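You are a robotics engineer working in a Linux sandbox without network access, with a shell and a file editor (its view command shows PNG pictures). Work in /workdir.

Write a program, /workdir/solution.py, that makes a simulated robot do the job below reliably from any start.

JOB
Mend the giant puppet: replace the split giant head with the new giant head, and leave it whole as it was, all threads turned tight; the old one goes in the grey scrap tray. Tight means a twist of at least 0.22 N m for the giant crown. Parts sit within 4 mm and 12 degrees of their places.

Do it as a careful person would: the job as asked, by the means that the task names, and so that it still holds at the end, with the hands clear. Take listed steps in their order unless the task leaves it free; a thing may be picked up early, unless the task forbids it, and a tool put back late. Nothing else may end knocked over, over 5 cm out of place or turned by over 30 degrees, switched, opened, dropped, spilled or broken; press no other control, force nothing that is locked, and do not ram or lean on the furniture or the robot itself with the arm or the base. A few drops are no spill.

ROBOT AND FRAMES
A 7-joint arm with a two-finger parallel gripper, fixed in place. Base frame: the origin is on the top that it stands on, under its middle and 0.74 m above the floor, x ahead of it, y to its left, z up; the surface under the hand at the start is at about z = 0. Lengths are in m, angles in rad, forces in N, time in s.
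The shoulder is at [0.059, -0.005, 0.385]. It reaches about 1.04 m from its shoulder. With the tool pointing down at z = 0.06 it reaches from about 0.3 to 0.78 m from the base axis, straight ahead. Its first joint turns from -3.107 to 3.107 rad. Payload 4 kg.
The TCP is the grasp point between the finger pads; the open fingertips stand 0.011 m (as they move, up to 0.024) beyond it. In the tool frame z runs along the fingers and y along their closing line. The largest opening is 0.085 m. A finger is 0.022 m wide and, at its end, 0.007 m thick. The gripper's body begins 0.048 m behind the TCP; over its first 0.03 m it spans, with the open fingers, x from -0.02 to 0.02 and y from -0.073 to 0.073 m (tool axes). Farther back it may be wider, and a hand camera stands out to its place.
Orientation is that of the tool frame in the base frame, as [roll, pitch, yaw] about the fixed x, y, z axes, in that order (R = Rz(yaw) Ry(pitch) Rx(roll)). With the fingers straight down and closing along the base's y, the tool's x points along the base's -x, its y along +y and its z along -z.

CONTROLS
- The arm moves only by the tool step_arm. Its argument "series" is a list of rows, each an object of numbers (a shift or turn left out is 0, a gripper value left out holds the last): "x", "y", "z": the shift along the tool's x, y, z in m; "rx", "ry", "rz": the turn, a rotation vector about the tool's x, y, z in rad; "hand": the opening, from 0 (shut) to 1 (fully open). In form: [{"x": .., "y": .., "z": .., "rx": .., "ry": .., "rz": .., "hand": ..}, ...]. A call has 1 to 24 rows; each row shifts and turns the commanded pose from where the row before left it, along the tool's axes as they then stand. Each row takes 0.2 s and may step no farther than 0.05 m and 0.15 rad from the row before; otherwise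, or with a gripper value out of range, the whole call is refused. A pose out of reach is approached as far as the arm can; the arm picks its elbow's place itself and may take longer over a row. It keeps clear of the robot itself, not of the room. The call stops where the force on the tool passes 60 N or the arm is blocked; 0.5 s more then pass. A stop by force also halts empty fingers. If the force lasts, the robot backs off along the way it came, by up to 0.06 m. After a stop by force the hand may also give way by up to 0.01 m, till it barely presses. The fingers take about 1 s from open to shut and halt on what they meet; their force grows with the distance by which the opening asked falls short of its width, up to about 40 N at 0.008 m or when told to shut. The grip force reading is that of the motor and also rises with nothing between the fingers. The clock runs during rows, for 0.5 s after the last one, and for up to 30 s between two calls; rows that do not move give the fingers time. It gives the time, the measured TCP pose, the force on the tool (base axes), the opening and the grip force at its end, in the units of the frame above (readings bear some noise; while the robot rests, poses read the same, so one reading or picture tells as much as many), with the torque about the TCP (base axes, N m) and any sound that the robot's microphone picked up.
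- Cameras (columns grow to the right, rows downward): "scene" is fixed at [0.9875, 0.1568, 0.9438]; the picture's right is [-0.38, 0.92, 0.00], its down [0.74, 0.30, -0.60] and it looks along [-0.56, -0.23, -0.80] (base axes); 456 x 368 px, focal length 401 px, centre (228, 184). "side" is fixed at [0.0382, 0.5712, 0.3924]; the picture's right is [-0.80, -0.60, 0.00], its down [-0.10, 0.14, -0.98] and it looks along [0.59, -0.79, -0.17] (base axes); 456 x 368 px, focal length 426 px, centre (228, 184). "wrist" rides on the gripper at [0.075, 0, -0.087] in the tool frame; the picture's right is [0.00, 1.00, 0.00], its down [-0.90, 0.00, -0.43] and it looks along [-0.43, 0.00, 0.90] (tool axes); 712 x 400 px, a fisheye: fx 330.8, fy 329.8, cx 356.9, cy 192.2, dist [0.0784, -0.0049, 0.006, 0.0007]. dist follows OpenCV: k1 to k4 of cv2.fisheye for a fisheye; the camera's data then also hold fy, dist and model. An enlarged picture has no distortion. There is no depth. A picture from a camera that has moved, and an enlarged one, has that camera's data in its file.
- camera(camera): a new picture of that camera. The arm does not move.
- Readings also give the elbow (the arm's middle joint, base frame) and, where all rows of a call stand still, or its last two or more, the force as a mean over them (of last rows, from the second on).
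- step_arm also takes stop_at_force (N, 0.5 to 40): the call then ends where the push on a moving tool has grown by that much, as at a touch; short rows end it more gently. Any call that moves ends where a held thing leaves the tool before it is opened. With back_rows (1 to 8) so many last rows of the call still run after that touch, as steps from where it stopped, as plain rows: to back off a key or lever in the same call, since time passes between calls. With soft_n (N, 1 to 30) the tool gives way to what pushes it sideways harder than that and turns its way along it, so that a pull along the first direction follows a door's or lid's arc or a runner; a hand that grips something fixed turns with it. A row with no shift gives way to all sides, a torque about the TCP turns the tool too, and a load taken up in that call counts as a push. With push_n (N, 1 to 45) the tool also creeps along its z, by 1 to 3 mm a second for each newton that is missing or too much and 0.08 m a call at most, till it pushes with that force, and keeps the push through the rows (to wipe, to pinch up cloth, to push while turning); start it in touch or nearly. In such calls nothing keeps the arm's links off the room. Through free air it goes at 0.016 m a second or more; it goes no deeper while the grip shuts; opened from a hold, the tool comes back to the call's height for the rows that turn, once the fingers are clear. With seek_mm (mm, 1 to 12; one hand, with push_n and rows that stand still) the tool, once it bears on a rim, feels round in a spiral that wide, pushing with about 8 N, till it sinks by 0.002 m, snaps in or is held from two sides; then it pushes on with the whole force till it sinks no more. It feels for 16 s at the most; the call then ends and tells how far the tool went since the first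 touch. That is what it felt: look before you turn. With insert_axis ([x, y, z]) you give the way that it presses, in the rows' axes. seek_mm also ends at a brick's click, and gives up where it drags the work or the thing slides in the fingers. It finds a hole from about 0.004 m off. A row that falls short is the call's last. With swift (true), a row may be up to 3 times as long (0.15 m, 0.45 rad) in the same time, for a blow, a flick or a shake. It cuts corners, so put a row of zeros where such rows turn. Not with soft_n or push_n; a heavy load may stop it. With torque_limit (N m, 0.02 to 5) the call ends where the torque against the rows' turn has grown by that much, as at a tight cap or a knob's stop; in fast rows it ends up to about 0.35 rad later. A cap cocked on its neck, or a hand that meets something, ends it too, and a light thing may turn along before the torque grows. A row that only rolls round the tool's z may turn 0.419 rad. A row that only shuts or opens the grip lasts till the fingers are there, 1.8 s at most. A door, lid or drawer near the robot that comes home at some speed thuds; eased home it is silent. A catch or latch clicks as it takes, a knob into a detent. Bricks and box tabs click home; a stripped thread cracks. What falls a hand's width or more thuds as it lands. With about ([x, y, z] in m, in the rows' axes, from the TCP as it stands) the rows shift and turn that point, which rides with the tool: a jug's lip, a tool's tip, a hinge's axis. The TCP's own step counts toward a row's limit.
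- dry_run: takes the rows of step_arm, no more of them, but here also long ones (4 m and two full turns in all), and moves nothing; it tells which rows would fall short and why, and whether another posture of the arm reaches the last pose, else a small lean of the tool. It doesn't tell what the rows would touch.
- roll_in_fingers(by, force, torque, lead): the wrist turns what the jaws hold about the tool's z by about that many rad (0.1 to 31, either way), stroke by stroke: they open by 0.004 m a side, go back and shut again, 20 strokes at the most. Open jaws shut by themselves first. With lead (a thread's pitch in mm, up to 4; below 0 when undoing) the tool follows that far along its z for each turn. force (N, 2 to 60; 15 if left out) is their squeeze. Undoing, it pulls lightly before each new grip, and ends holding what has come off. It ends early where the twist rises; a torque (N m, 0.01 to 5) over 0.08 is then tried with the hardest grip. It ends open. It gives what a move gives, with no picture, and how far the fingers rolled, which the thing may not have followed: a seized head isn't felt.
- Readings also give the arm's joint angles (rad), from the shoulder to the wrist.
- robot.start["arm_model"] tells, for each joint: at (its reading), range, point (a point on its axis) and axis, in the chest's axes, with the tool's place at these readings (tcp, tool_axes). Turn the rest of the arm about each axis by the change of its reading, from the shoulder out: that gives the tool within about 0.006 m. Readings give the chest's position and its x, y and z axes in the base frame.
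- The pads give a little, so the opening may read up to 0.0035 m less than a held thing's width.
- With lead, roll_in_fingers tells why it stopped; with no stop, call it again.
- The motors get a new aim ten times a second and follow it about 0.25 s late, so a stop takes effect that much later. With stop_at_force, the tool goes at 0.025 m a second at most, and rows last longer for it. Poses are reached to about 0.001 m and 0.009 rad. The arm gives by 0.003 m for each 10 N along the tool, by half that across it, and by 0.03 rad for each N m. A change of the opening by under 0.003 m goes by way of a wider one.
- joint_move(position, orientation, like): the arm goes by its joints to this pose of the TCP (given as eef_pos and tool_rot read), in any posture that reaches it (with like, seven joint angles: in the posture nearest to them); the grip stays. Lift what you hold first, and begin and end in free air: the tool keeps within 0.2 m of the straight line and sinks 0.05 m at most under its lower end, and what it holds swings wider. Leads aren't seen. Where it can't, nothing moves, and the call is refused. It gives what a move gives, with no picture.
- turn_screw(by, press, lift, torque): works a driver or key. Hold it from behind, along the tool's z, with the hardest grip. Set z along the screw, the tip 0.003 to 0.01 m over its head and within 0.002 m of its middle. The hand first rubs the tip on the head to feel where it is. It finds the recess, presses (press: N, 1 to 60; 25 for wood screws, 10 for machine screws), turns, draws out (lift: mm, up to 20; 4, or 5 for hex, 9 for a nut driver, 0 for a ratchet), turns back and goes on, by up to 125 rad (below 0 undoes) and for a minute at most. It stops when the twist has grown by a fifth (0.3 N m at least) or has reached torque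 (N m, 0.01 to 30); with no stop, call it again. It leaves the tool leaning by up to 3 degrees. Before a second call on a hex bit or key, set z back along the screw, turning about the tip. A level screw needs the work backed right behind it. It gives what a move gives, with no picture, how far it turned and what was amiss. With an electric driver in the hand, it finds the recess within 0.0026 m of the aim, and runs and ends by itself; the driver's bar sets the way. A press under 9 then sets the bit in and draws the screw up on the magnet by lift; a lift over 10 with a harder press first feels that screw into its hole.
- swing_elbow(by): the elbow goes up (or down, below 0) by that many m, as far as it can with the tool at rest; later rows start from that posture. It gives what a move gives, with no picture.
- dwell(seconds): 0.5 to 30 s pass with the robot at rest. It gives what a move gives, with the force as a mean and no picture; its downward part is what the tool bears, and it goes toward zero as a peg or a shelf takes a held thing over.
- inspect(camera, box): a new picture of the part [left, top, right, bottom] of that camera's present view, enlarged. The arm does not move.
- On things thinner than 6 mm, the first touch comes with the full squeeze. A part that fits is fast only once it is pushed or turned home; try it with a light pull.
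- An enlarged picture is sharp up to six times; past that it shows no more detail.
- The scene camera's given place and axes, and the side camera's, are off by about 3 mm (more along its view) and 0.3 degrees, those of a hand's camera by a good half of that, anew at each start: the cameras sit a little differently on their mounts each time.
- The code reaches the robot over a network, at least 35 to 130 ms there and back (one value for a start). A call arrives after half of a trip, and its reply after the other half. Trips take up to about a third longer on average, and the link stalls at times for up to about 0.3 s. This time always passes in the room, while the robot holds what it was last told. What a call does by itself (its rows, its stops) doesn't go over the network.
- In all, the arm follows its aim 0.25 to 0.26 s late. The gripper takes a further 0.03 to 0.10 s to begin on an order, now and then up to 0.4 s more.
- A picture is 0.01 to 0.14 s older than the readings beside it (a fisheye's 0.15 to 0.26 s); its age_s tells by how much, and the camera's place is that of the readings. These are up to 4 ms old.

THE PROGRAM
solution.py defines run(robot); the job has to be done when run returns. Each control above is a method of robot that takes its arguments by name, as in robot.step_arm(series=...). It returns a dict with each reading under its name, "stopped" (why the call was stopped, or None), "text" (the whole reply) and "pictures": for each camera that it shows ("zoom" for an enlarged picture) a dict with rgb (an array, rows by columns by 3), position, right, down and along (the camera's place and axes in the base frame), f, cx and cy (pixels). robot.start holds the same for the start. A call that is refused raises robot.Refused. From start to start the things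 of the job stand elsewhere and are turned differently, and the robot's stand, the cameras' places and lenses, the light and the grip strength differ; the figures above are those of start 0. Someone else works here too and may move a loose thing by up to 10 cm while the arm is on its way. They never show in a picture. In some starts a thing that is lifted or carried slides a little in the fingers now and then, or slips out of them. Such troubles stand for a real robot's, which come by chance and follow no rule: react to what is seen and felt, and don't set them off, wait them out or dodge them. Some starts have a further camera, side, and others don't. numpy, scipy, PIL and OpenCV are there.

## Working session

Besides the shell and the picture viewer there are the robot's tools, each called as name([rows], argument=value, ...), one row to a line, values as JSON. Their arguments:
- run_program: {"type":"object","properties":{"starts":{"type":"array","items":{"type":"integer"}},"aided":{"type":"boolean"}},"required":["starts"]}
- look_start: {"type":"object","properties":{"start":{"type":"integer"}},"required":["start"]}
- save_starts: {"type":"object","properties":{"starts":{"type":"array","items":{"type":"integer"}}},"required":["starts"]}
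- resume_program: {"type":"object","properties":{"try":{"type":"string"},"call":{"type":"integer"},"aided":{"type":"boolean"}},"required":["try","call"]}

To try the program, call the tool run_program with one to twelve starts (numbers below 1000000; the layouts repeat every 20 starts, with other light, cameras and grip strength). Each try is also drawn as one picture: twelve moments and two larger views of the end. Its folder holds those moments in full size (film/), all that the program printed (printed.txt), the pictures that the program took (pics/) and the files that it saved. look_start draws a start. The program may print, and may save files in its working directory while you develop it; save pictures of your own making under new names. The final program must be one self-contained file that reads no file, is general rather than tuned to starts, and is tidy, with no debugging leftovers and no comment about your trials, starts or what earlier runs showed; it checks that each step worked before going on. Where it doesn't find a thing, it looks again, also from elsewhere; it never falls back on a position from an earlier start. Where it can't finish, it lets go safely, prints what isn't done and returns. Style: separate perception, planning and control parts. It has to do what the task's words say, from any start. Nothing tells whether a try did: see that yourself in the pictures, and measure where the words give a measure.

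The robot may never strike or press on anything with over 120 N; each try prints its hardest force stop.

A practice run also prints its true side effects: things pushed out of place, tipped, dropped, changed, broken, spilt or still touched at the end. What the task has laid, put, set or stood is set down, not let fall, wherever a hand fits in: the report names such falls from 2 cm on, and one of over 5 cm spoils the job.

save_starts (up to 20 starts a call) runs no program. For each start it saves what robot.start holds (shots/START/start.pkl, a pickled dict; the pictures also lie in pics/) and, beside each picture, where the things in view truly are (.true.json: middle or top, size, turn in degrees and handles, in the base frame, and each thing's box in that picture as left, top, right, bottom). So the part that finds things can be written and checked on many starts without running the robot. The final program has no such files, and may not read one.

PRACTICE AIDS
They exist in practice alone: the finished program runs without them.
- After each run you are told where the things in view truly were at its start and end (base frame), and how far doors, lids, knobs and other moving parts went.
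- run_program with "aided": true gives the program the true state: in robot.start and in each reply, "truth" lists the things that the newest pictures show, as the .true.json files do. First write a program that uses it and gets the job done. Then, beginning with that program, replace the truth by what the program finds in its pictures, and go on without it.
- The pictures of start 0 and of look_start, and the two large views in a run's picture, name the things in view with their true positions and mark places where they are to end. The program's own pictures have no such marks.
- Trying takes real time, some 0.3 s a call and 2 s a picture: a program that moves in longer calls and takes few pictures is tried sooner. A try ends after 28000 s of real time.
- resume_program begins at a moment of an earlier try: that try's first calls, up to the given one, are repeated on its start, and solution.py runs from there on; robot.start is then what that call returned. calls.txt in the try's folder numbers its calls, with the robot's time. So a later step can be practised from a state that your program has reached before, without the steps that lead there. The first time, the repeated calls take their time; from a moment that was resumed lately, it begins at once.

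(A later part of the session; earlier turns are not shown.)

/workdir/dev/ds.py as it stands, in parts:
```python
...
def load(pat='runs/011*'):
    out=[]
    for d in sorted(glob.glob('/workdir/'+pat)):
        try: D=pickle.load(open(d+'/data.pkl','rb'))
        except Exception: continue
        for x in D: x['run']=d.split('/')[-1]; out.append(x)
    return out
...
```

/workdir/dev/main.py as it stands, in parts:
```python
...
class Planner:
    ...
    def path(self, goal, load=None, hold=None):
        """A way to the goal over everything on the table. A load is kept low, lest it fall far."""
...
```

```bash
cd /workdir; sed -n 520,900p dev/main.py
```

```text
    guesses.sort(key=lambda guess: -guess[0])
    matches = [track(shot, shape, pose, STANDING if abs(pose.R[2, 2]) > 0.99 else LYING, fine=False)
               for score, pose in guesses[:4] if score > 0]
    return max(matches, key=lambda m: m.quality * m.alone, default=Match(None, 0.0, 0.0))


def patches(shot, shape):
    """Rough places on the table where the picture shows about enough of a shape's paints."""
    picture = shot.wide
    mask = ((shot.odds[..., shape.paints].sum(-1) > 0.6) & ~shot.hidden).astype(np.uint8)
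    mask = cv2.morphologyEx(cv2.morphologyEx(mask, cv2.MORPH_OPEN, np.ones((2, 2))), cv2.MORPH_CLOSE, np.ones((7, 7)))
    _, _, stats, middles = cv2.connectedComponentsWithStats(mask)
    places = []
    for area, middle in sorted(zip(stats[1:, cv2.CC_STAT_AREA], middles[1:]), key=lambda patch: -patch[0]):
        ray = picture.ray(middle)
        if ray[2] > -0.3 * norm(ray):
            continue
        place = picture.pose.p + ray * (0.03 - picture.pose.p[2]) / ray[2]
        share = area * (norm(place - picture.pose.p) / picture.f[0] / shape.radius) ** 2
        if 0.05 < share < 6 and all(norm(place - other) > 0.5 * shape.radius for other in places):
            window = Window(shot, place, 1.6 * shape.radius, 24)
            around = window.valid & (np.hypot(*(np.indices(window.valid.shape) - window.middle)) > 9)
            if around.any() and window.odds[around][:, [TABLE, GREY, BROWN]].sum(-1).mean() > 0.5:
                places.append(place)
    return places


class Camera:
    """The wrist camera, with what has been learnt about its colour cast and its place on the hand."""

    def __init__(self, robot, arm):
        self.robot, self.arm = robot, arm
        self.table, self.offset = None, np.zeros(3)

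    def shoot(self, covers=(), target=None, radius=0.0):
        """A shot, enlarged around target; the gripper and the given point sets count as hiding what is behind."""
        self.arm.rest()
        hand = self.arm.pose
        data = self.robot.camera(camera='wrist')['pictures']['wrist']
        wide, zoom = Picture(data, hand.R @ self.offset), None
        self.table = table_tone(data['rgb'], self.table)
        hidden = np.any([wide.silhouette(hand(points), 0.0005) for points in gripper_blocks(round(self.arm.width / MM))]
                        + [wide.silhouette(points, 0.004) for points in covers], 0)
        if target is not None:
            middle, half = wide.project(target), wide.f[0] * radius / norm(target - wide.pose.p)
            low, high = np.clip([middle - half, middle + half], 0, wide.size).astype(int)
            if (high - low).min() > 12:
                data = self.robot.inspect(camera='wrist', box=[*low.tolist(), *high.tolist()])['pictures']['zoom']
                zoom = Picture(data, hand.R @ self.offset)
        return Shot(wide, self.table, hidden, zoom)

    def calibrate(self, sightings, height):
        """Learns the camera's offset from (hand, seen place) pairs of one point of known height; returns the point."""
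        A = np.vstack([np.c_[np.eye(3)[:, :2], -hand.R] for hand, _ in sightings])
        b = np.concatenate([place - height * UP for _, place in sightings])
        solution = np.linalg.lstsq(A, b, rcond=None)[0]
        if abs(A @ solution - b).max() > 0.003 or norm(solution[2:]) > 0.015:
            raise Mishap('the views of the crown disagree')
        self.offset = self.offset + solution[2:]
        return np.r_[solution[:2], height]


class Thing:
    """One thing of the job and where it was last seen (None while that isn't known)."""

    def __init__(self, name, shape):
        self.name, self.shape, self.pose = name, shape, None

    @property
    def centre(self):
        return self.pose(self.shape.centre)

    @property
    def points(self):
        return self.pose(self.shape.points)


class Ground:
    """A height map of what else stands about: space is free where the table was seen through it."""

    CELL, CORNER, CELLS = 0.005, np.array([-0.3, -0.9]), (280, 360)
    TALL, SMALL = 0.3, 0.06

    def __init__(self):
        self.places = np.dstack([np.moveaxis(np.indices(self.CELLS), 0, -1) * self.CELL + self.CORNER, np.zeros(self.CELLS)])
        self.height = np.full(self.CELLS, np.nan, np.float32)

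    def cells(self, points):
        index = np.rint((points[..., :2] - self.CORNER) / self.CELL).astype(int)
        return tuple(np.moveaxis(np.clip(index, 0, np.subtract(self.CELLS, 1)), -1, 0))

    def update(self, shot, known):
        """Takes in a shot; the known point sets are no part of the map."""
        clear, taken, unseen = range(3)
        state = cv2.morphologyEx((shot.odds[..., TABLE] < 0.4).astype(np.uint8), cv2.MORPH_OPEN, np.ones((6, 6)))
        for points in known:
            state[shot.wide.silhouette(points, 0.008)] = clear
        state[cv2.dilate(shot.hidden.astype(np.uint8), np.ones((13, 13))) > 0] = unseen
        ceiling = np.full(self.CELLS, self.TALL, np.float32)
        for z in np.linspace(0.24, 0, 13):
            if z < shot.wide.pose.p[2] - 0.05:
                ceiling[shot.wide.read(state, self.places + z * UP, unseen) == clear] = z
        ground = shot.wide.read(state, self.places, unseen)
        height = np.where(np.isnan(self.height) & (ground == unseen), np.nan, np.fmin(self.height, ceiling))
        self.height = np.where(ground == taken, np.maximum(height, np.minimum(ceiling, self.SMALL)), height)

    def relief(self, things, margin):
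        """The map with the given things drawn in, everything widened by a margin."""
        height = np.nan_to_num(self.height, nan=self.SMALL)
        for thing in things:
            height[self.cells(thing.points)] = 0
        for thing in things:
            np.maximum.at(height, self.cells(thing.points), thing.points[:, 2])
        return cv2.dilate(height, cv2.getStructuringElement(cv2.MORPH_ELLIPSE, (2 * round(margin / self.CELL) + 1,) * 2))

    def clearance(self, relief, points):
        return (points[:, 2] - relief[self.cells(points)]).min()

    def room(self, things):
        """For each cell, how far the bare table reaches around it."""
        return cv2.distanceTransform((self.relief(things, 0) < 0.002).astype(np.uint8), cv2.DIST_L2, 5) * self.CELL


# ======================================================================================
# Planning
# ======================================================================================

HOVER = 0.07                                # the hand looks from this far before it closes in
OPENING = {HEAD: 0.078, CROWN: 0.068}       # with room on both sides of the part
CROWN_GRIP = 0.0245                         # the TCP over the foot of a standing crown
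WRIST = 0.3095                              # from the TCP back to the wrist joint


def standing(pose):
    return pose.tilt < 0.35


def grips(thing, heading):
    """Ways to take a part, as (cost, hand pose). The closing line is level and crosses the part's axis."""
    pose, is_head = thing.pose, thing.shape is HEAD
    twelve = np.arange(12) * np.pi / 6
    leans, ways = np.arange(-5, 9) * 0.15, []
    if standing(pose):
        leans = np.arange(-4, 5) * 0.15
        for k, angle in enumerate(twelve):
            if not is_head:
                ways.append((0, heading + angle, CROWN_GRIP, 0))
            elif k % 6 == 0:                                                # over the ears
                ways.append((0, bearing(pose.R[:, 0]) + angle, 0.060, 0))
            else:                                                           # by the ring, clear of the nose
                ways.append((1, bearing(pose.R[:, 0]) + angle, 0.075, 0))
    elif pose.tilt > np.pi - 0.35:                                          # upside down, by the neck
        ways = [(0, heading + angle, 0.010, 0.010) for angle in twelve]
    else:                                                                   # lying, by the ring or the band
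        ways = [(30 * back, bearing(pose.R[:, 2]) + side, 0.066 if is_head else 0.016, back)
                for side in (0, np.pi) for back in (0.004, 0.008, 0.012)]
    return [(cost, hand_pose(pose([0, 0, height]), yaw, lean).backed(back))
            for cost, yaw, height, back in ways for lean in leans]


def tipped(R, tilt):
    """These axes with z brought to the given tilt by the shortest way."""
    hinge = level(bearing(R[:, 2]) + np.pi / 2)
    return turn(hinge * (tilt - Pose(np.zeros(3), R).tilt)) @ R


class Planner:
    """Chooses grips, places and paths that are in reach and clear of everything known."""

    def __init__(self, arm, ground, things):
        self.arm, self.ground, self.things = arm, ground, things

    def others(self, thing):
        return [other for other in self.things if other is not thing and other.pose]

    def heading(self, p):
        return bearing(p - self.arm.shoulder)

    def twist(self, hand):
        """How far the hand is turned from facing away from the base."""
        return wrap(hand_yaw(hand) - self.heading(hand.p))

    def strain(self, hand):
        """How awkward a pose and the look from behind it are for the arm; infinite if out of reach."""
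        reach = norm(hand([(0, 0, -WRIST), (0, 0, -WRIST - HOVER)]) - self.arm.shoulder)
        twist, lean = abs(self.twist(hand)), np.pi - hand.tilt
        if twist > 2.25 or lean > 1.25 or reach.min() < 0.255 or reach.max() > 0.715:
            return np.inf
        return 0.15 * twist ** 2 + lean ** 2 * (1 + twist) + 20 * max(0.29 - reach.min(), reach.max() - 0.68, 0)

    def is_clear(self, hand, shape, relief):
        """Whether the hand has room at this pose, open and shut, and on its way in."""
        wide, shut = hand_points(round(OPENING[shape] / MM)), hand_points(round(OPENING[shape] / MM) - 26)
        forearm = hand([0, 0, -WRIST]) + [0.13 * level(a) for a in range(7)]
        points = np.vstack([hand(shut), forearm] + [hand.backed(HOVER * k / 3)(wide) for k in range(4)])
        return self.ground.clearance(relief, points) > 0.0015

    def choose(self, thing, targets, hands, max_lean=np.inf):
        """The easiest (hand, target) among (cost, hand) that hold the thing as it stands and (cost, target)."""
        reliefs = [self.ground.relief(self.others(thing), margin) for margin in (0.005, 0.02)]
        options = []
        for cost, hand in hands:
            cost += self.strain(hand)
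            if cost < np.inf and self.is_clear(hand, thing.shape, reliefs[0]):
                cost += 0.5 * (not self.is_clear(hand, thing.shape, reliefs[1]))
                grip = thing.pose.inverse() * hand
                ends = [(extra, target, target * grip) for extra, target in targets]
                options += [(cost + extra + self.strain(end), hand, target, end)
                            for extra, target, end in ends if np.pi - end.tilt < max_lean]
        refusals = {}
        for cost, hand, target, end in sorted(options, key=lambda option: option[0]):
            if cost == np.inf or sum(refusals.values()) > 40:
                break
            if refusals.get(hand, 0) < 3 and self.is_clear(end, thing.shape, reliefs[0]):
                route = self.sweep(self.arm.aim, hand.backed(HOVER), 9) + self.sweep(hand, end.raised(0.02), 10)
                if self.arm.can_follow(route + [end, end.backed(HOVER)]):
                    return hand, target
                refusals[hand] = refusals.get(hand, 0) + 1
        return None, None

    def table_places(self, thing, near):
        """Poses on free parts of the table as (cost, pose): standing if possible, else handy for that."""
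        room = self.ground.room(self.others(thing))[::8, ::8].ravel()
        spots = self.ground.places[::8, ::8].reshape(-1, 3)
        radius = norm((spots - self.arm.shoulder)[:, :2])
        costs = 4 * norm((spots - near)[:, :2]) + 30 * np.maximum(0.1 - room, 0)
        usable = np.flatnonzero((room > 0.06) & (radius > 0.33) & (radius < 0.64))
        chosen = []
        for k in usable[np.argsort(costs[usable])]:
            if all(norm(spots[k] - spots[other]) > 0.05 for other in chosen):
                chosen.append(k)
        tilt = thing.pose.tilt
        tilts = [(0, 0)]
        if not standing(thing.pose):
            tilts += [(1, 0.2), (2, 0.4)] if thing.shape is CROWN else []
            tilts += [(12, tilt if tilt < np.pi - 0.35 else 1.5)]
        places = []
        for extra, angle in tilts:
            R = tipped(thing.pose.R, angle)
            for k in chosen[:20]:
                for yaw in np.arange(12) * np.pi / 6:
                    pose = thing.shape.resting(turn(yaw * UP) @ R, spots[k], 0)
                    awry = abs(wrap(bearing(pose.R[:, 2]) - self.heading(spots[k]))) + 10 * abs(radius[k] - 0.42)
                    places.append((costs[k] + extra + (0 if angle < 1 else awry), pose))
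        return places

    def tray_places(self, thing, tray):
        """Poses in the tray as (cost, pose), the way up that the thing is now."""
        relief = self.ground.relief(self.others(thing), 0.005)
        R, places = tipped(thing.pose.R, 0) if standing(thing.pose) else thing.pose.R, []
        for x in (0, -0.025, 0.025):
            for y in (0, -0.018, 0.018):
                for yaw in np.arange(24) * np.pi / 12:
                    pose = thing.shape.resting(turn(yaw * UP) @ R, tray.pose([x, y, 0]), TRAY_FLOOR)
                    if self.ground.clearance(relief, pose(thing.shape.points)) > -0.002:
                        places.append((30 * np.hypot(x, y), pose))
        return places

    def sweep(self, start, goal, count):
        """Poses from start to goal on a curve about the base that never winds the wrist up."""
        ends, shoulder = (start, goal), self.arm.shoulder
        heading, twist = self.heading(start.p), [self.twist(end) for end in ends]
        swing = wrap(self.heading(goal.p) - heading)
        polar = np.array([np.r_[norm((end.p - shoulder)[:2]), end.p[2], angle, rotvec(hand_pose(end.p, hand_yaw(end)).R.T @ end.R)]
                          for end, angle in zip(ends, twist)])
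        poses = []
        for t in np.linspace(0, 1, count):
            radius, z, angle, *lean = polar[0] + t * (polar[1] - polar[0])
            p = np.r_[(shoulder + radius * level(heading + t * swing))[:2], z]
            poses.append(hand_pose(p, heading + t * swing + angle) * Pose(np.zeros(3), turn(lean)))
        return poses

    def path(self, goal, load=None, hold=None):
        """A way to the goal over everything on the table. A load is kept low, lest it fall far."""
        start = self.arm.aim
        points = hand_points(round(self.arm.width / MM))
        if load:
            points = np.vstack([points, hold(load.shape.points[::3])])
        relief = self.ground.relief(self.others(load), 0.03)
        length = norm((goal.p - start.p)[:2]) + 0.15 * abs(self.twist(goal) - self.twist(start)) + 0.15 * abs(goal.tilt - start.tilt)
        poses = self.sweep(start, goal, int(length / 0.017) + 2)
        z = np.array([pose.p[2] for pose in poses])
        least = z + 0.018 - [self.ground.clearance(relief, pose(points)) for pose in poses]
        wanted = np.maximum(least, z.min() if load else np.maximum(z, 0.14))
        wanted[[0, -1]] = np.maximum(least, z)[[0, -1]]
        along = np.linspace(0, length, len(poses))
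        wanted = (wanted - 2 * abs(along[:, None] - along)).max(1)
        return [pose.raised(rise) for pose, rise in zip(poses, wanted - z)] + [goal]


# ======================================================================================
# Control
# ======================================================================================

class Arm:
    """Moves in base-frame poses. The arm's rows add up from its last order, so that aim is kept track of."""

    FULL = 0.085

    def __init__(self, robot):
        self.robot, self.reading = robot, robot.start
        self.shoulder = np.add(robot.start['chest position'], robot.start['arm_model']['point'][1])
        self.aim, self.loaded = self.pose, False

    @property
    def pose(self):
        return Pose(self.reading['eef_pos'], Rotation.from_euler('xyz', self.reading['tool_rot']).as_matrix())

    @property
    def width(self):
        return self.reading['width']

    @property
    def twist(self):
        """The torque about the vertical, positive against a clockwise turn."""
        return self.reading['ft_torque'][2]

    @staticmethod
    def row(step):
        return dict(zip(('x', 'y', 'z', 'rx', 'ry', 'rz'), map(float, np.r_[step.p, rotvec(step.R)])))

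    def send(self, rows, **options):
        self.reading = self.robot.step_arm(series=rows, **options)
        if self.loaded and self.width < 0.012:
            self.aim, self.loaded = self.pose, False
            raise Mishap('it slipped out of the fingers')

    def follow(self, poses, step=0.03, roll=0.13, **options):
        """Goes through poses in rows of at most step (m) and roll (rad). False if a stop that was asked for came."""
        poses = list(poses)
        for _ in range(20):
            rows = []
            while poses and len(rows) < 24:
                whole = self.aim.inverse() * poses[0]
                spin = rotvec(whole.R)
                limit = roll if norm(spin[:2]) < 1e-6 else min(roll, 0.13)
                count = max(1, np.ceil(max(norm(whole.p) / step, norm(spin) / limit) - 1e-6))
                part = Pose(whole.p / count, turn(spin / count))
                rows.append(self.row(part))
                self.aim = self.aim * part
                if count == 1:
                    poses.pop(0)
            self.send(rows, **options)
            stopped = self.reading['stopped']
            if stopped or 'out of reach' in self.reading['text'] or options.keys() & {'soft_n', 'push_n'}:
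                self.aim = self.pose
            elif not poses:
                error = self.aim.inverse() * self.pose
                self.aim = self.aim * Pose(0.3 * error.p, turn(0.3 * rotvec(error.R)))
            if stopped and not options:
                raise Mishap(f'the arm was stopped: {stopped}')
            if stopped or not poses:
                return not stopped
        raise Mishap('the arm makes no headway')

    def move(self, goal, step=0.02, **options):
        return self.follow([goal], step, **options)

    def settle(self, goal, **options):
        """Brings the hand as exactly as it goes to a goal close by."""
        for _ in range(4):
            error = goal.inverse() * self.pose
            if norm(error.p) < 0.0005 and norm(rotvec(error.R)) < 0.012:
                break
            if not self.move(goal, 0.004, **options):
                return False
        return True

    def screw(self, angle, axis, roll, **options):
        """Turns about the upright line through axis (counterclockwise above 0), rising as the thread does."""
        start, count = self.aim, int(np.ceil(abs(angle) / roll - 1e-6))
        return self.follow([start.turned(a * UP, axis).raised(PITCH * a / (2 * np.pi))
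                            for a in np.linspace(0, angle, count + 1)[1:]], roll=roll * 1.01, **options)

    def spin(self, angle):
        """Rolls quickly about the tool's own axis."""
        self.follow([self.aim * Pose(np.zeros(3), turn(angle * UP))], roll=0.4)

    def jump(self, goal):
        """Goes to a goal high up by the joints, into the posture with the elbow up and the wrist unwound."""
        self.reading = self.robot.joint_move(position=goal.p.tolist(), like=[float(hand_yaw(goal)), 0.1, 0, 1.5, 0, 1.1, 0],
```

```bash
cd /workdir; sed -n 900,1400p dev/main.py
```

```text
        self.reading = self.robot.joint_move(position=goal.p.tolist(), like=[float(hand_yaw(goal)), 0.1, 0, 1.5, 0, 1.1, 0],
                                             orientation=Rotation.from_matrix(goal.R).as_euler('xyz').tolist())
        self.aim = self.pose

    def can_follow(self, poses):
        rows = [self.row(a.inverse() * b) for a, b in zip([self.aim] + poses, poses)]
        try:
            return 'fall short' not in self.robot.dry_run(series=rows)['text']
        except self.robot.Refused:
            return False

    def rest(self, rows=1, **options):
        self.send([{}] * rows, **options)
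        if options:
            self.aim = self.pose

    def open(self, width=FULL):
        self.loaded = False
        self.send([{'hand': width / self.FULL}])

    def shut(self):
        self.send([{'hand': 0}])
        self.loaded = self.width > 0.02
        if not self.loaded:
            raise Mishap('the fingers shut on nothing')


# ======================================================================================
# The job
# ======================================================================================

GOOD = 0.55                 # the least quality of a match that is believed
STROKE = 2.4                # rad that the wrist turns the crown in one grip
TIGHT, ENOUGH = 0.36, 0.27  # N m: the twist aimed for, and the least that is accepted

# Where to look over the table from: heading off the puppet's, radius of the TCP, lean.
VANTAGES = [(0, 0.50, 0.42), (0.15, 0.36, 0.15), (0.6, 0.42, 0.42), (-0.4, 0.40, 0.42), (0.1, 0.62, 0.65), (1.1, 0.38, 0.3)]


class Mender:
    def __init__(self, robot):
        self.robot, self.arm, self.ground = robot, Arm(robot), Ground()
        self.camera = Camera(robot, self.arm)
        self.things = [Thing('puppet', BODY), Thing('tray', TRAY), Thing('split head', HEAD),
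                       Thing('new head', HEAD), Thing('crown', CROWN)]
        self.body, self.tray, self.old, self.new, self.crown = self.things
        self.planner = Planner(self.arm, self.ground, self.things)
        self.held = self.hold = None    # the thing in the fingers and its pose in the tool frame
        self.lost = set()               # parts that left the fingers and may have stayed on the post

    # ---- knowing where things are ----

    def seat(self, height):
        return self.body.pose.raised(height)

    def on_post(self, thing):
        return bool(thing.pose) and norm((thing.pose.p - self.body.pose.p)[:2]) < 0.012 and thing.pose.p[2] > 0.09

    def in_tray(self, place):
        return bool(self.tray.pose) and (abs(self.tray.pose.inverse()(place)[:2]) < (0.072, 0.057)).all()

    def floor(self, place):
        """The height of what a part at this place would rest on."""
        if self.body.pose and (abs(self.body.pose.inverse()(place)[:2]) < (0.052, 0.062)).all():
            return PLATE_TOP
        return TRAY_FLOOR if self.in_tray(place) else 0.0

    def figure(self):
        """The points of the puppet above its plate, with whatever sits on its post."""
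        points = np.vstack([thing.points for thing in self.things if thing is self.body or self.on_post(thing)])
        return points[points[:, 2] > PLATE_TOP + 0.001]

    def look(self, thing=None):
        """A shot, enlarged on a thing if one is given."""
        covers = []
        if self.held and thing is not self.held:
            covers.append((self.arm.pose * self.hold)(self.held.shape.points))
        if self.body.pose and not (thing and (thing in (self.body, self.held) or self.on_post(thing))):
            covers.append(self.figure())
        if thing is None:
            return self.camera.shoot(covers)
        return self.camera.shoot(covers, thing.centre, thing.shape.radius + 0.012)

    def note_ground(self, shot):
        known = [thing.points for thing in self.things if thing.pose and thing is not self.body and not self.on_post(thing)]
        self.ground.update(shot, known + [self.body.points[self.body.points[:, 2] < PLATE_TOP + 0.001]])

    def pick_out(self, shot, thing):
        """Finds a loose thing in a shot, the places nearest to where it was first. True if it is there."""
        rivals = [other.centre for other in self.planner.others(thing) if other.shape in (HEAD, CROWN)]
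        places = patches(shot, thing.shape)
        if thing.pose:
            places = [thing.centre] + sorted((p for p in places if 0.01 < norm((p - thing.centre)[:2]) < 0.16),
                                             key=lambda p: norm(p - thing.centre))
        for place in places:
            if self.ground.height[self.ground.cells(place)] > 0.2 and thing.shape is not TRAY and not self.in_tray(place):
                continue
            if thing.shape is TRAY or all(norm(place - rival) > 0.025 for rival in rivals):
                match = search(shot, thing.shape, place, 0.0 if thing.shape is TRAY else self.floor(place))
                if match.quality > GOOD and match.alone > 0.6 and (
                        thing.shape is TRAY or all(norm(match.pose(thing.shape.centre) - rival) > 0.03 for rival in rivals)):
                    thing.pose = match.pose
                    return True
        return False

    def observe(self, thing):
        """Looks closely at a thing from where the hand is. True if it is seen."""
        shot = self.look(thing)
        if self.on_post(thing):
            match = track(shot, thing.shape, thing.pose, FREE)
        elif self.pick_out(shot, thing):
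            match = track(shot, thing.shape, thing.pose, STANDING if thing.pose.tilt < 0.05 else LYING)
            self.note_ground(shot)
        else:
            return False
        if match.quality > GOOD:
            thing.pose = match.pose
        return match.quality > GOOD

    def vantage(self, heading, offset, radius, lean):
        p = self.arm.shoulder + radius * level(heading + offset)
        return hand_pose(np.r_[p[:2], 0.48], heading + offset, lean)

    def overview(self, *wanted):
        """Looks over the table, from as many sides as it takes to see the wanted things."""
        missing = list(wanted)
        for sweep in range(2):
            for vantage in VANTAGES:
                self.travel(self.vantage(self.planner.heading(self.body.pose.p), *vantage))
                shot = self.look()
                for thing in self.things[1:]:
                    if (thing.pose and not self.on_post(thing)) or (thing in missing and not thing.pose):
                        if self.pick_out(shot, thing) and thing in missing:
                            missing.remove(thing)
                self.note_ground(shot)
                if not missing:
                    return
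            for thing in missing:
                thing.pose = None
        raise Impossible(f'the {missing[0].name} is nowhere to be seen')

    def look_on_post(self, thing):
        """Looks whether a part sits or hangs on the post, and notes its pose if it does."""
        self.travel(hand_pose(self.body.pose.p + (0.32 if thing.shape is HEAD else 0.29) * UP, self.planner.heading(self.body.pose.p)))
        heights = (HEAD_SEAT, POST_TOP - 0.003) if thing.shape is HEAD else (THREAD_START,)
        thing.pose = self.seat(heights[0])
        shot, rests = self.look(thing), [R for R in thing.shape.rests if R[2, 2] > 0.99]
        guesses = [search(shot, thing.shape, self.body.pose.p, height, rests).pose for height in heights]
        matches = [track(shot, thing.shape, guess, FREE) for guess in guesses if guess]
        best = max(matches, key=lambda match: match.quality, default=None)
        thing.pose = best.pose if best and best.quality > GOOD + 0.05 else None
        if not self.on_post(thing):
            thing.pose = None
        return bool(thing.pose)

    def check_hold(self):
        """Sees how the held part sits in the fingers now."""
        thing = self.held
        thing.pose = self.arm.pose * self.hold
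        shot = self.look(thing)
        guess = self.arm.pose * self.hold
        best = track(shot, thing.shape, guess, FREE)
        if best.quality < 0.75 or norm(best.pose(thing.shape.centre) - guess(thing.shape.centre)) > 0.002:
            others = [best.pose] + [guess.turned(0.2 * sign * axis, self.arm.pose.p) for axis in self.arm.pose.R.T for sign in (-1, 1)]
            rough = max((track(shot, thing.shape, other, FREE, fine=False) for other in others), key=lambda match: match.quality)
            best = max(best, track(shot, thing.shape, rough.pose, FREE), key=lambda match: match.quality)
        if best.quality < GOOD:
            raise Mishap(f'the {thing.name} is not to be made out in the fingers')
        if thing.shape is CROWN:    # it is round, so its turn about its own axis is left as it was
            axes = guess.R[:, 2], best.pose.R[:, 2]
            best.pose.R = turn(np.cross(*axes) / np.sinc(np.arccos(min(np.dot(*axes), 1)) / np.pi)) @ guess.R
        thing.pose, self.hold = best.pose, self.arm.pose.inverse() * best.pose

    # ---- handling things ----

    def travel(self, goal):
        self.arm.follow(self.planner.path(goal, self.held, self.hold), 0.02 if self.held else 0.03)
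        if norm(self.arm.pose.p - goal.p) > 0.015:
            raise Mishap('the arm did not get there')

    def carry(self, target):
        self.travel(target * self.hold.inverse())

    def align(self, target):
        """Brings the held part exactly to a pose close by. False if it touches something on the way."""
        for _ in range(3):
            self.check_hold()
            error = target.inverse() * self.held.pose
            if norm(error.p) < 0.0007 and norm(rotvec(error.R)) < 0.02:
                break
            if not self.arm.settle(target * self.hold.inverse(), stop_at_force=5):
                return False
        return True

    def take(self, thing):
        self.arm.shut()
        self.held, self.hold = thing, self.arm.pose.inverse() * thing.pose

    def let_go(self):
        thing, self.held = self.held, None
        thing.pose = self.arm.pose * self.hold
        self.arm.open(OPENING[thing.shape])
        self.arm.move(self.arm.aim.backed(HOVER), 0.01)

    def grasp(self, thing, targets, max_lean=np.inf):
        """Takes a part so that it can go to one of targets(); returns that one, or None if no grip allows it."""
        self.arm.open(OPENING[thing.shape])
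        close = False
        for _ in range(8):
            hands = [(cost + 0.3 * close * norm(rotvec(hand.R.T @ self.arm.aim.R)), hand)
                     for cost, hand in grips(thing, self.planner.heading(thing.centre))]
            hand, target = self.planner.choose(thing, targets(), hands, max_lean)
            if not hand:
                return None
            hover, before = hand.backed(HOVER), thing.centre
            if close and norm(hover.p - self.arm.aim.p) < 0.008 and norm(rotvec(hover.R.T @ self.arm.aim.R)) < 0.15:
                self.arm.move(hover)
                self.arm.move(hand.backed(0.045), 0.01)
                if self.arm.move(hand, 0.005, stop_at_force=6) and self.arm.settle(hand, stop_at_force=6):
                    match = track(self.look(thing), thing.shape, thing.pose, FREE)
                    if match.quality > GOOD and norm(match.pose(thing.shape.centre) - before) < 0.004:
                        self.take(thing)
                        return target
                self.arm.move(hover, 0.01)
            else:
                self.travel(hover)
            if self.observe(thing):
                close = norm(thing.centre - before) < 0.003
            elif not (self.on_post(thing) and self.look_on_post(thing)):
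                close = False
                self.overview(thing)
        raise Mishap(f'the {thing.name} could not be gripped')

    def lift(self):
        """Takes the held part straight up, off the post if it is on it."""
        self.held.pose = self.arm.pose * self.hold
        if self.on_post(self.held):
            for _ in range(4):
                rise = STUD_TOP + 0.006 - (self.arm.pose * self.hold).p[2]
                if rise < 0.002 or self.arm.move(self.arm.aim.raised(rise), 0.005, stop_at_force=15, soft_n=3):
                    break
            else:
                raise Mishap(f'the {self.held.name} sticks on the post')
        else:
            self.arm.move(self.arm.aim.raised(0.012), 0.004)
        self.check_hold()

    def lower(self, target):
        """Sets the held part down from just above its place and lets go."""
        self.check_hold()
        hand = target * self.hold.inverse()
        sag = min(hand(hand_points(round(self.arm.width / MM)))[:, 2].min() - self.floor(target.p), 0)
        self.arm.move(hand.raised(0.012 - sag), 0.005, stop_at_force=6)
        self.arm.move(hand.raised(-0.005), 0.002, stop_at_force=4)
        if self.arm.pose.p[2] - hand.p[2] > 0.007 - sag:
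            raise Mishap(f'something is under the {self.held.name}')
        self.let_go()

    def set_aside(self):
        """Puts the held part on a free part of the table."""
        thing = self.held
        thing.pose = self.arm.pose * self.hold
        _, target = self.planner.choose(thing, self.planner.table_places(thing, self.body.pose.p), [(0, self.arm.pose)])
        if not target:
            raise Impossible(f'there is no room for the {thing.name}')
        self.carry(target.raised(0.02))
        self.lower(target)

    def fetch(self, thing, targets, max_lean=np.inf, upright=True):
        """Lifts a part, ready for one of targets(). One that has fallen or is hemmed in is first put right."""
        for _ in range(5):
            target = (standing(thing.pose) or not upright) and self.grasp(thing, targets, max_lean)
            if target:
                self.lift()
                return target
            target = self.grasp(thing, lambda: self.planner.table_places(thing, thing.centre))
            if not target:
                raise Impossible(f'the {thing.name} lies where the hand cannot get at it')
            self.lift()
            self.carry(target.raised(0.02))
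            self.lower(target)
            if not self.observe(thing):
                self.overview(thing)
        raise Impossible(f'the {thing.name} could not be put right')

    def grip_crown(self, foot, twist):
        """Grips the crown on its stud afresh, with the wrist turned by twist."""
        axis = self.body.pose.p
        hand = hand_pose(axis + (foot + CROWN_GRIP) * UP, self.planner.heading(axis) + twist)
        self.arm.loaded, self.held = False, None
        self.arm.open(0.062)
        self.arm.spin(self.planner.twist(self.arm.aim) - twist)
        if not (self.arm.move(hand, 0.005, stop_at_force=8) and self.arm.settle(hand)):
            raise Mishap('the fingers met something beside the crown')
        self.crown.pose = self.seat(foot)
        self.take(self.crown)

    def unscrew(self):
        """Turns the crown back stroke by stroke till it follows a light pull."""
        foot = np.clip(self.crown.pose.p[2], CROWN_SEAT, THREAD_START)
        for _ in range(24):
            self.grip_crown(foot, -STROKE / 2)
            self.arm.follow([self.arm.aim.raised(PITCH * STROKE / (2 * np.pi)) * Pose(np.zeros(3), turn(-STROKE * UP))], roll=0.35)
            foot = min(foot + PITCH * STROKE / (2 * np.pi), THREAD_START)
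            start = self.arm.aim
            if self.arm.move(start.raised(0.006), 0.001, stop_at_force=4):
                self.check_hold()
                if self.crown.pose.p[2] > THREAD_START + 0.003:
                    return
            self.arm.move(start, 0.002)
        self.let_go()
        raise Impossible('the crown does not come loose')

    def slide_down_post(self):
        """Threads the held head over the stud and slides it down the square post."""
        self.carry(self.seat(STUD_TOP + 0.012))
        for twist in (0, 0, 0.05, -0.05, 0.1, -0.1):
            def at(height):
                return self.seat(height).turned(twist * UP, self.body.pose.p)
            if (self.arm.pose * self.hold).p[2] > POST_TOP + 0.008:
                self.align(at(STUD_TOP + 0.004))
                self.arm.move(at(POST_TOP + 0.003) * self.hold.inverse(), 0.003, stop_at_force=5)
            if POST_TOP - 0.008 < (self.arm.pose * self.hold).p[2] <= POST_TOP + 0.008:
                self.align(at(POST_TOP + 0.003))
            for _ in range(2):
                drop = (self.arm.pose * self.hold).p[2] - HEAD_SEAT
                if drop > 0.0015:
                    self.arm.move(self.arm.aim.raised(-drop - 0.004), 0.003, stop_at_force=8, soft_n=2)
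            self.check_hold()
            if self.held.pose.p[2] < HEAD_SEAT + 0.002:
                return
            self.arm.move(self.arm.aim.raised(0.005), 0.002, stop_at_force=15, soft_n=3)
        raise Mishap('the new head does not go down the post')

    def set_on_stud(self):
        """Lowers the held crown over the stud till it rests on the thread."""
        axis = self.body.pose.p
        upright = Pose(axis, tipped((self.arm.pose * self.hold).R, 0))
        spin = self.planner.heading(axis) + STROKE / 2 - hand_yaw(upright * self.hold.inverse())
        upright = upright.turned(spin * UP, axis)
        self.carry(upright.raised(STUD_TOP + 0.012))
        for attempt in range(4):
            self.align(upright.raised(STUD_TOP + 0.003))
            self.arm.move(upright.raised(CROWN_SEAT - 0.002) * self.hold.inverse(), 0.002, stop_at_force=3)
            if attempt and (self.arm.pose * self.hold).p[2] > THREAD_START + 0.003:
                self.arm.rest(4, push_n=6, seek_mm=3)
            self.arm.rest(4, push_n=4)
            self.check_hold()
            if self.crown.pose.p[2] < THREAD_START + 0.0025:
                return
            self.arm.move(self.arm.aim.raised(0.006), 0.002)
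        raise Mishap('the crown does not go onto the stud')

    def screw_down(self):
        """Turns the crown on stroke by stroke till the twist rises; returns the height of its foot by the turns made."""
        foot = THREAD_START
        for stroke in range(20):
            if stroke or not self.held:
                self.grip_crown(foot, STROKE / 2)
            before = hand_yaw(self.arm.pose)
            push = {'push_n': 4} if stroke < 3 or foot <= CROWN_SEAT else {}
            free = self.arm.screw(-STROKE, self.body.pose.p, 0.1, torque_limit=0.15, **push)
            foot = max(foot - PITCH * abs(wrap(before - hand_yaw(self.arm.pose))) / (2 * np.pi), CROWN_SEAT)
            if not free:
                return foot
        raise Mishap('the thread of the crown does not take')

    def tighten(self):
        """Turns on in small steps till the twist is there; returns the most that was felt."""
        most = 0.0
        for twist in (0.9, 0.7, 1.1):
            self.grip_crown(CROWN_SEAT, twist)
            rest, felt = self.arm.twist, [0.0]
            while len(felt) < 40 and sorted(felt)[-2:][0] < TIGHT:
                self.arm.screw(-0.02, self.body.pose.p, 0.1)
                felt.append(self.arm.twist - rest)
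            most = max(most, sorted(felt)[-2])
            if most > ENOUGH:
                break
        return most

    # ---- the steps ----

    def find_puppet(self):
        """Finds the puppet, measures its axis and the camera's offset on the crown, and finds the rest."""
        scene = self.robot.start['pictures']['scene']
        ahead = self.planner.heading(scene['position'] - scene['along'] * scene['position'][2] / scene['along'][2])
        for vantage in VANTAGES + [(-0.9, 0.36, 0.42), (1.7, 0.36, 0.42)]:
            self.arm.jump(self.vantage(ahead, *vantage))
            shot = self.camera.shoot()
            matches = [search(shot, PUPPET, place, 0.0) for place in patches(shot, PUPPET)]
            best = max(matches, key=lambda match: match.quality * match.alone, default=None)
            if best and best.quality > 0.4 and best.alone > 0.7:
                break
        else:
            raise Impossible('the puppet is nowhere to be seen')
        self.body.pose = best.pose
        self.old.pose, self.crown.pose = self.seat(HEAD_SEAT), self.seat(CROWN_SEAT)
        self.overview(self.tray, self.new)
        axis, sightings = self.body.pose.p, []
        for twist in (1.2, 0, -1.2):
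            self.travel(hand_pose(axis + 0.275 * UP, self.planner.heading(axis) + twist))
            shot = self.look(self.crown)
            match = track(shot, CROWN, self.crown.pose, SHIFTED)
            if match.quality < GOOD:
                raise Mishap('the crown is not to be made out on the puppet')
            sightings.append((self.arm.pose, match.pose.p))
            shot.hidden |= shot.wide.silhouette(self.figure(), 0.01)
            self.note_ground(shot)
        axis = self.camera.calibrate(sightings, CROWN_SEAT) * (1, 1, 0)
        self.travel(hand_pose(axis + 0.33 * UP, self.planner.heading(axis) - STROKE / 2))
        plate = track(self.look(self.body), PUPPET, Pose(axis, self.body.pose.R), STANDING).pose
        self.body.pose = Pose(axis, turn(bearing(plate.R[:, 0]) * UP))
        self.old.pose, self.crown.pose = self.seat(HEAD_SEAT), self.seat(CROWN_SEAT)

    def take_off_crown(self):
        if self.on_post(self.crown):
            self.travel(hand_pose(self.body.pose.p + 0.27 * UP, self.planner.heading(self.body.pose.p) - STROKE / 2))
            self.unscrew()
            self.lift()
            self.set_aside()
        if not self.look_on_post(self.old):
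            raise Mishap('the top of the split head is not in view')
        quarters = round(wrap(bearing(self.old.pose.R[:, 0]) - bearing(self.body.pose.R[:, 0])) / (np.pi / 2))
        self.facing = turn(quarters * np.pi / 2 * UP)

    def scrap_old_head(self):
        if self.on_post(self.crown):
            raise Impossible('the crown is in the way')
        self.overview(self.tray, *([] if self.on_post(self.old) else [self.old]))
        target = self.fetch(self.old, lambda: self.planner.tray_places(self.old, self.tray), upright=False)
        for _ in range(4):
            self.carry(target.raised(0.05))
            before = self.tray.pose
            if not self.observe(self.tray):
                raise Mishap('the tray is not where it was')
            if norm(self.tray.pose.p - before.p) < 0.006:
                break
            self.old.pose = self.arm.pose * self.hold
            _, target = self.planner.choose(self.old, self.planner.tray_places(self.old, self.tray), [(0, self.arm.pose)])
            if not target:
                raise Mishap('the tray is out of reach with this grip')
        self.lower(target)
        if not (self.observe(self.old) and self.in_tray(self.old.centre)):
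            raise Mishap('the split head is not to be seen in the tray')

    def is_seated(self, head):
        error = (self.seat(HEAD_SEAT) * Pose(np.zeros(3), self.facing)).inverse() * head.pose
        return self.on_post(head) and abs(error.p[2]) < 0.003 and norm(rotvec(error.R)) < 0.14

    def mount_new_head(self):
        if self.on_post(self.old):
            raise Impossible('the split head is in the way')
        self.body.pose, self.facing = self.body.pose * Pose(np.zeros(3), self.facing), np.eye(3)
        if not (self.new.pose and self.is_seated(self.new)):
            if not self.on_post(self.new):
                self.overview(self.new)
            self.fetch(self.new, lambda: [(0, self.seat(HEAD_SEAT))], max_lean=0.5)
            self.slide_down_post()
            self.let_go()
            if not (self.observe(self.new) and self.is_seated(self.new)):
                raise Mishap('the new head is not down on its seat')

    def screw_on_crown(self):
        if not (self.new.pose and self.is_seated(self.new)):
            raise Impossible('the new head is not on')
        axis = self.body.pose.p
        if self.on_post(self.crown):
            self.travel(hand_pose(axis + 0.27 * UP, self.planner.heading(axis) - STROKE / 2))
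            self.unscrew()
            self.lift()
        else:
            self.overview(self.crown)
            self.fetch(self.crown, lambda: [(0, self.seat(THREAD_START).turned(a * UP, axis)) for a in range(6)], max_lean=0.1)
        self.set_on_stud()
        self.screw_down()
        twist = self.tighten()
        self.let_go()
        if not (self.observe(self.crown) and self.crown.pose.p[2] < CROWN_SEAT + 0.002):
            raise Mishap('the crown went tight before it was down')
        if twist < ENOUGH:
            raise Impossible(f'the fingers got only {twist:.2f} N m onto the crown')
        print(f'The crown is tight at {twist:.2f} N m.')

    # ---- running them ----

    def recover(self):
        """Gets the hand empty and clear, and finds the part that it had."""
        thing = self.held
        if thing and self.arm.loaded:
            thing.pose = self.arm.pose * self.hold
            if self.on_post(thing) and thing.pose.p[2] < STUD_TOP - 0.008:
                self.let_go()
            else:
                self.arm.move(self.arm.aim.raised(0.02), 0.005, stop_at_force=15)
                self.set_aside()
                return
        else:
            self.held = None
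            self.arm.rest(12)
            self.arm.open(OPENING[HEAD])
```

```bash
cd /workdir; cat dev/hooks.py; cat dev/mk.sh; head -40 runs/014_start0/log.txt
```

```text
# ---------------- dev hooks ----------------
import time as _t, pickle as _pk, traceback as _tb, builtins as _b, random as _rnd
_LOG = open('log.txt', 'w')
def log(*a): _b.print(*a, file=_LOG, flush=True)
def print(*a): _b.print(*a); log('PRINT', *a)
_T, _DATA, _S = {}, [], dict(n=0, depth=0, clock=0)
np.set_printoptions(precision=1, suppress=True, linewidth=200)
_NAMES = {'split head': 'split giant head', 'new head': 'new giant head', 'crown': 'giant crown', 'tray': 'grey scrap tray top'}
class _Spy:
    def __init__(s, r): s.r = r; s.start = r.start; s.Refused = r.Refused; s.note(r.start)
    def note(s, o):
        for t in o.get('truth', []): _T[t['name'] + (' top' if 'top' in t else '')] = t
        _S['clock'] = o.get('clock', _S['clock'])
    def __getattr__(s, name):
        def f(**kw):
            o = getattr(s.r, name)(**kw); _S['n'] += 1; s.note(o)
            if name in ('camera', 'inspect'):
                m = _S['m']; pic = list(o['pictures'].values())[0]
                if name == 'camera': _DATA.append(dict(n=_S['n'], pic=pic, zoom=None, p=m.arm.pose.p, R=m.arm.pose.R, width=m.arm.width, truth=dict(_T), offset=m.camera.offset, tag='', things={t.name: (t.pose.p, t.pose.R) for t in m.things if t.pose}))
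                else: _DATA[-1]['zoom'] = pic
            elif name == 'dry_run':
                if 'short' in o['text']: log('  ' * _S['depth'], '  dry', o['text'][:110])
            else:
                extra = [l for l in o['text'].split('\n') if not l.startswith(('chest', 'elbow', 'clock', 'eef_pos', 'tool_rot', 'wrist_f', 'ft_t', 'width', 'gripper_f', 'joint', 'mean f', 'truth'))]
                extra = [l for l in extra if not (_S.get('quiet') and l.startswith('stopped: the push'))]
                if extra: log('  ' * _S['depth'], ' #%d' % _S['n'], o['eef_pos'], 'F', o['wrist_force'], 'T', o['ft_torque'][2], 'w', o['width'], ' | '.join(extra)[:150])
                _S['elbow'] = min(_S.get('elbow', 9), o['elbow'][2])
            return o
        return f
def _err(th):
    t = _T.get(_NAMES.get(th.name))
    if not th.pose: return 'pose None'
    s = '%s tilt %.0f' % (th.pose.p * 1000, np.degrees(th.pose.tilt))
    if not t: return s
    if th.shape is TRAY: return s + ' err %s' % ((th.pose.p[:2] - t['top'][:2]) * 1000)
    c = th.pose((0.0042, 0, 0.036) if th.shape is HEAD else (0, 0, 0.024))
    return s + ' err %s truetilt %s' % ((c - t['centre']) * 1000, t['tilt']) + (' dyaw %.0f' % np.degrees(wrap(bearing(th.pose.R[:, 0]) - np.radians(t['yaw'] - 90))) if th.shape is HEAD and t['tilt'] < 20 else '')
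def _wrap(cls, name, enter=True):
    f = getattr(cls, name)
    def g(self, *a, **k):
        ths = [x for x in a if isinstance(x, Thing)] or ([self.held] if getattr(self, 'held', None) else [])
        lab = name + '(' + ','.join(t.name for t in ths) + ')'; t0 = _t.process_time()
        if enter: log('  ' * _S['depth'], '>', lab, '#%d t=%.0f' % (_S['n'], _S['clock']))
        _S['depth'] += 1; q = _S.get('quiet'); _S['quiet'] = q or name == 'unscrew'
        try: r = f(self, *a, **k)
        finally: _S['depth'] -= 1; _S['quiet'] = q
        if _DATA and not _DATA[-1]['tag']: _DATA[-1]['tag'] = lab
        if name == 'choose': r2 = r[0] and 'twist %.2f lean %.2f -> %s tilt %.2f' % (self.twist(r[0]), np.pi - r[0].tilt, r[1].p * 1000, r[1].tilt)
        else: r2 = r if isinstance(r, (bool, float, np.bool_)) else ''
        if not enter or ths or r2 != '': log('  ' * _S['depth'], '<' if enter else '-', lab, r2, *[_err(t) for t in ths], 'q %.2f %.2f' % _S.get('q', (0, 0)) if name in ('observe', 'check_hold', 'pick_out', 'look_on_post') else '', 'cpu %.1f' % (_t.process_time() - t0))
        return r
    setattr(cls, name, g)
for _n in 'find_puppet take_off_crown scrap_old_head mount_new_head screw_on_crown recover overview grasp lift lower set_aside unscrew slide_down_post set_on_stud screw_down tighten'.split(): _wrap(Mender, _n)
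for _n in 'observe check_hold pick_out look_on_post'.split(): _wrap(Mender, _n, False)
_wrap(Planner, 'choose', False)
_judge = judge
def judge(*a):
    m = _judge(*a); _S['q'] = (m.quality, m.alone); return m
#DROPS
def run(robot):
    m = _S['m'] = Mender(_Spy(robot))
    try: m.mend()
    except Exception: log(_tb.format_exc()); raise
    finally:
        log('END clock', _S['clock'], 'calls', _S['n'], 'cpu', _t.process_time(), 'min elbow', _S.get('elbow'), 'offset', m.camera.offset * 1000)
        _pk.dump(_DATA, open('data.pkl', 'wb')); np.save('ground.npy', m.ground.height)
cd /workdir/dev
case "$1" in
 clean) cp main.py ../solution.py;;
 drop) python - <<P
h=open('hooks.py').read().replace('#DROPS',open('drophook.py').read())
open('../solution.py','w').write(open('main.py').read()+h)
P
 ;;
 *) cat main.py hooks.py > ../solution.py;;
esac
python -m py_compile ../solution.py && rm -rf ../__pycache__
 > find_puppet() #0 t=0
   > overview(tray,new head) #3 t=10
     - pick_out(tray) True [ 749.2 -198.1   -0. ] tilt 0 err [ 5.2 -0.1] q 0.94 0.99 cpu 0.3
     - pick_out(new head) True [433.6  16.8  -0. ] tilt 0 err [ 1.2  1.2 -0. ] truetilt 0 dyaw -1 q 0.88 0.98 cpu 2.8
   < overview(tray,new head)  [ 749.2 -198.1   -0. ] tilt 0 err [ 5.2 -0.1] [433.6  16.8  -0. ] tilt 0 err [ 1.2  1.2 -0. ] truetilt 0 dyaw -1  cpu 3.7
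 > take_off_crown() #22 t=35
   > unscrew() #23 t=38
      #29 [0.4929, -0.1467, 0.2093] F [-0.1, 3.6, 0.2] T -0.02 w 0.0427 stopped in row 3: the force on the tool changed by as much as was asked; the commanded pose now lies on the row's line, as far along as the tool got
      #37 [0.493, -0.1464, 0.2097] F [-2.1, 2.9, -0.1] T -0.03 w 0.0427 stopped in row 3: the force on the tool changed by as much as was asked; the commanded pose now lies on the row's line, as far along as the tool got
      #44 [0.4936, -0.146, 0.21] F [0.9, 2.9, -0.3] T 0.03 w 0.0433 stopped in row 5: the force on the tool changed by as much as was asked; the commanded pose now lies on the row's line, as far along as the tool got
      #55 [0.4932, -0.1461, 0.2112] F [2.9, 0.7, -0.7] T 0.01 w 0.0431 stopped in row 4: the force on the tool changed by as much as was asked; the commanded pose now lies on the row's line, as far along as the tool got
      #66 [0.4934, -0.146, 0.2108] F [3.0, 0.8, -0.9] T 0.04 w 0.0431 stopped in row 3: the force on the tool changed by as much as was asked; the commanded pose now lies on the row's line, as far along as the tool got
      #77 [0.4931, -0.146, 0.2116] F [2.8, 2.3, -0.9] T 0.0 w 0.0437 stopped in row 3: the force on the tool changed by as much as was asked; the commanded pose now lies on the row's line, as far along as the tool got
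      #88 [0.4931, -0.1463, 0.2118] F [-1.4, 2.1, 1.2] T -0.01 w 0.0434 stopped in row 3: the force on the tool changed by as much as was asked; the commanded pose now lies on the row's line, as far along as the tool got
      #95 [0.4934, -0.1462, 0.2126] F [3.3, 2.3, 1.0] T 0.02 w 0.0432 stopped in row 3: the force on the tool changed by as much as was asked; the commanded pose now lies on the row's line, as far along as the tool got
      #106 [0.4943, -0.1452, 0.2127] F [1.5, 1.1, -1.0] T -0.01 w 0.0426 stopped in row 3: the force on the tool changed by as much as was asked; the commanded pose now lies on the row's line, as far along as the tool got
      #117 [0.4934, -0.1461, 0.2121] F [2.2, 1.4, 0.2] T -0.01 w 0.0428 stopped in row 3: the force on the tool changed by as much as was asked; the commanded pose now lies on the row's line, as far along as the tool got
     - check_hold(crown)  [ 491.6 -147.9  193.7] tilt 1 err [-0.5 -1.3 -0.3] truetilt 0 q 0.95 0.44 cpu 0.7
   > lift(crown) #131 t=173
     - check_hold(crown)  [ 491.6 -148.   204.1] tilt 1 err [-0.5 -0.3  0.1] truetilt 0 q 0.94 0.40 cpu 0.7
   < lift(crown)  [ 491.6 -148.   204.1] tilt 1 err [-0.5 -0.3  0.1] truetilt 0  cpu 0.7
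   > set_aside(crown) #135 t=176
     - choose(crown) twist 1.20 lean 0.00 -> [620. -20.   0.] tilt 0.00 [ 491.6 -148.   204.1] tilt 1 err [-0.5 -0.3  0.1] truetilt 0  cpu 0.1
     > lower(crown) #138 t=184
       - check_hold(crown)  [619.7 -20.5  19. ] tilt 1 err [-1.3 -0.3  0. ] truetilt 1 q 0.95 0.98 cpu 0.7
        #143 [0.6204, -0.0214, 0.0259] F [0.4, -0.2, 1.0] T -0.02 w 0.0426 stopped in row 8: the force on the tool changed by as much as was asked; the commanded pose now lies on the row's line, as far along as the tool got
     < lower(crown)  [619.1 -21.3  -0.2] tilt 0 err [-1.  -0.3 -0.2] truetilt 0  cpu 0.7
   < set_aside(crown)  [619.1 -21.3  -0.2] tilt 0 err [-1.  -0.3 -0.2] truetilt 0  cpu 0.9
   - look_on_post(split head) True [ 492.8 -147.9  111.4] tilt 1 err [-0.5 -0.5 -0.6] truetilt 0 dyaw -0 q 0.46 0.86 cpu 2.2
 > scrap_old_head() #149 t=196
   > overview(tray) #149 t=196
     - pick_out(tray) True [ 746.2 -198.4   -0. ] tilt 0 err [ 2.2 -0.4] q 0.94 0.99 cpu 0.3
     - pick_out(new head) True [433.   15.8  -0. ] tilt 0 err [ 0.9  0.5 -0. ] truetilt 0 dyaw -8 q 0.90 0.98 cpu 3.1
     - pick_out(crown) True [619.5 -19.8  -0. ] tilt 0 err [-0.5  1.2 -0. ] truetilt 0 q 0.30 0.92 cpu 0.6
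   < overview(tray)  [ 746.2 -198.4   -0. ] tilt 0 err [ 2.2 -0.4]  cpu 4.8
   > grasp(split head) #152 t=202
     - choose(split head) twist -1.41 lean 0.15 -> [ 748.2 -198.8    4. ] tilt 0.00 [ 492.8 -147.9  111.4] tilt 1 err [-0.5 -0.5 -0.6] truetilt 0 dyaw -0  cpu 1.8
     - observe(split head) True [ 492.5 -148.3  112.5] tilt 1 err [-0.7 -0.4  0.4] truetilt 0 dyaw -0 q 0.83 0.82 cpu 0.8
     - choose(split head) twist -1.41 lean 0.15 -> [ 748.2 -198.7    4. ] tilt 0.00 [ 492.5 -148.3  112.5] tilt 1 err [-0.7 -0.4  0.4] truetilt 0 dyaw -0  cpu 1.4
   < grasp(split head)  [ 492.5 -148.3  112.5] tilt 1 err [-0.7 -0.4  0.4] truetilt 0 dyaw -0  cpu 5.2
```

```bash
cd /workdir; sed -n '/def recover/,$p' dev/main.py; cat > dev/g1.py <<'E'
import sys,numpy as np,cv2
sys.path.insert(0,'/workdir/dev')
h=np.load(sys.argv[1]+'/ground.npy')
im=np.where(np.isnan(h)[...,None],(80,0,0),cv2.applyColorMap(np.clip(np.nan_to_num(h)/0.3*255,0,255).astype(np.uint8),cv2.COLORMAP_HOT)).astype(np.uint8)
im=cv2.resize(im[::-1,::-1],None,fx=3,fy=3,interpolation=cv2.INTER_NEAREST)
cv2.imwrite('/workdir/dev/m.png',im)
E
python dev/g1.py runs/014_start0
```

```text
    def recover(self):
        """Gets the hand empty and clear, and finds the part that it had."""
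        thing = self.held
        if thing and self.arm.loaded:
            thing.pose = self.arm.pose * self.hold
            if self.on_post(thing) and thing.pose.p[2] < STUD_TOP - 0.008:
                self.let_go()
            else:
                self.arm.move(self.arm.aim.raised(0.02), 0.005, stop_at_force=15)
                self.set_aside()
                return
        else:
            self.held = None
            self.arm.rest(12)
            self.arm.open(OPENING[HEAD])
            self.arm.move(self.arm.aim.backed(0.04).raised(0.02), 0.01, stop_at_force=15)
        if thing:
            near_post = norm((self.arm.pose.p - self.body.pose.p)[:2]) < 0.2
            thing.pose = None
            if not (near_post and self.look_on_post(thing)):
                self.overview(thing)

    def attempt(self, step):
        """Runs a step till it has worked; returns why it didn't, or None."""
        reason, muddled = None, False
        for _ in range(7):
            try:
                if muddled:
                    self.recover()
                step()
                return None
            except (Mishap, self.robot.Refused) as mishap:
                reason, muddled = str(mishap), True
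                print(f'Trying again: {reason}.')
            except Impossible as obstacle:
                return str(obstacle)
        return reason

    def withdraw(self):
        """Leaves the hand empty and high."""
        try:
            if self.held:
                self.recover()
            if self.body.pose:
                self.travel(self.vantage(self.planner.heading(self.body.pose.p), *VANTAGES[0]))
        except (Mishap, Impossible, self.robot.Refused) as trouble:
            print(f'While withdrawing: {trouble}.')
            if self.arm.loaded:
                self.arm.move(self.arm.aim.raised(-0.3), 0.005, stop_at_force=5)
                self.let_go()

    def mend(self):
        steps = [('finding the puppet', self.find_puppet, True), ('taking the crown off', self.take_off_crown, True),
                 ('putting the split head in the tray', self.scrap_old_head, False),
                 ('mounting the new head', self.mount_new_head, False), ('screwing the crown on', self.screw_on_crown, False)]
        undone = []
        for name, step, needed in steps:
            reason = 'an earlier step failed' if any(blocking for _, blocking in undone) else self.attempt(step)
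            if reason:
                undone.append((f'{name} ({reason})', needed))
                self.withdraw()
        self.withdraw()
        print('Not done: ' + '; '.join(text for text, _ in undone) + '.' if undone else 'The puppet is mended.')


def run(robot):
    Mender(robot).mend()
```

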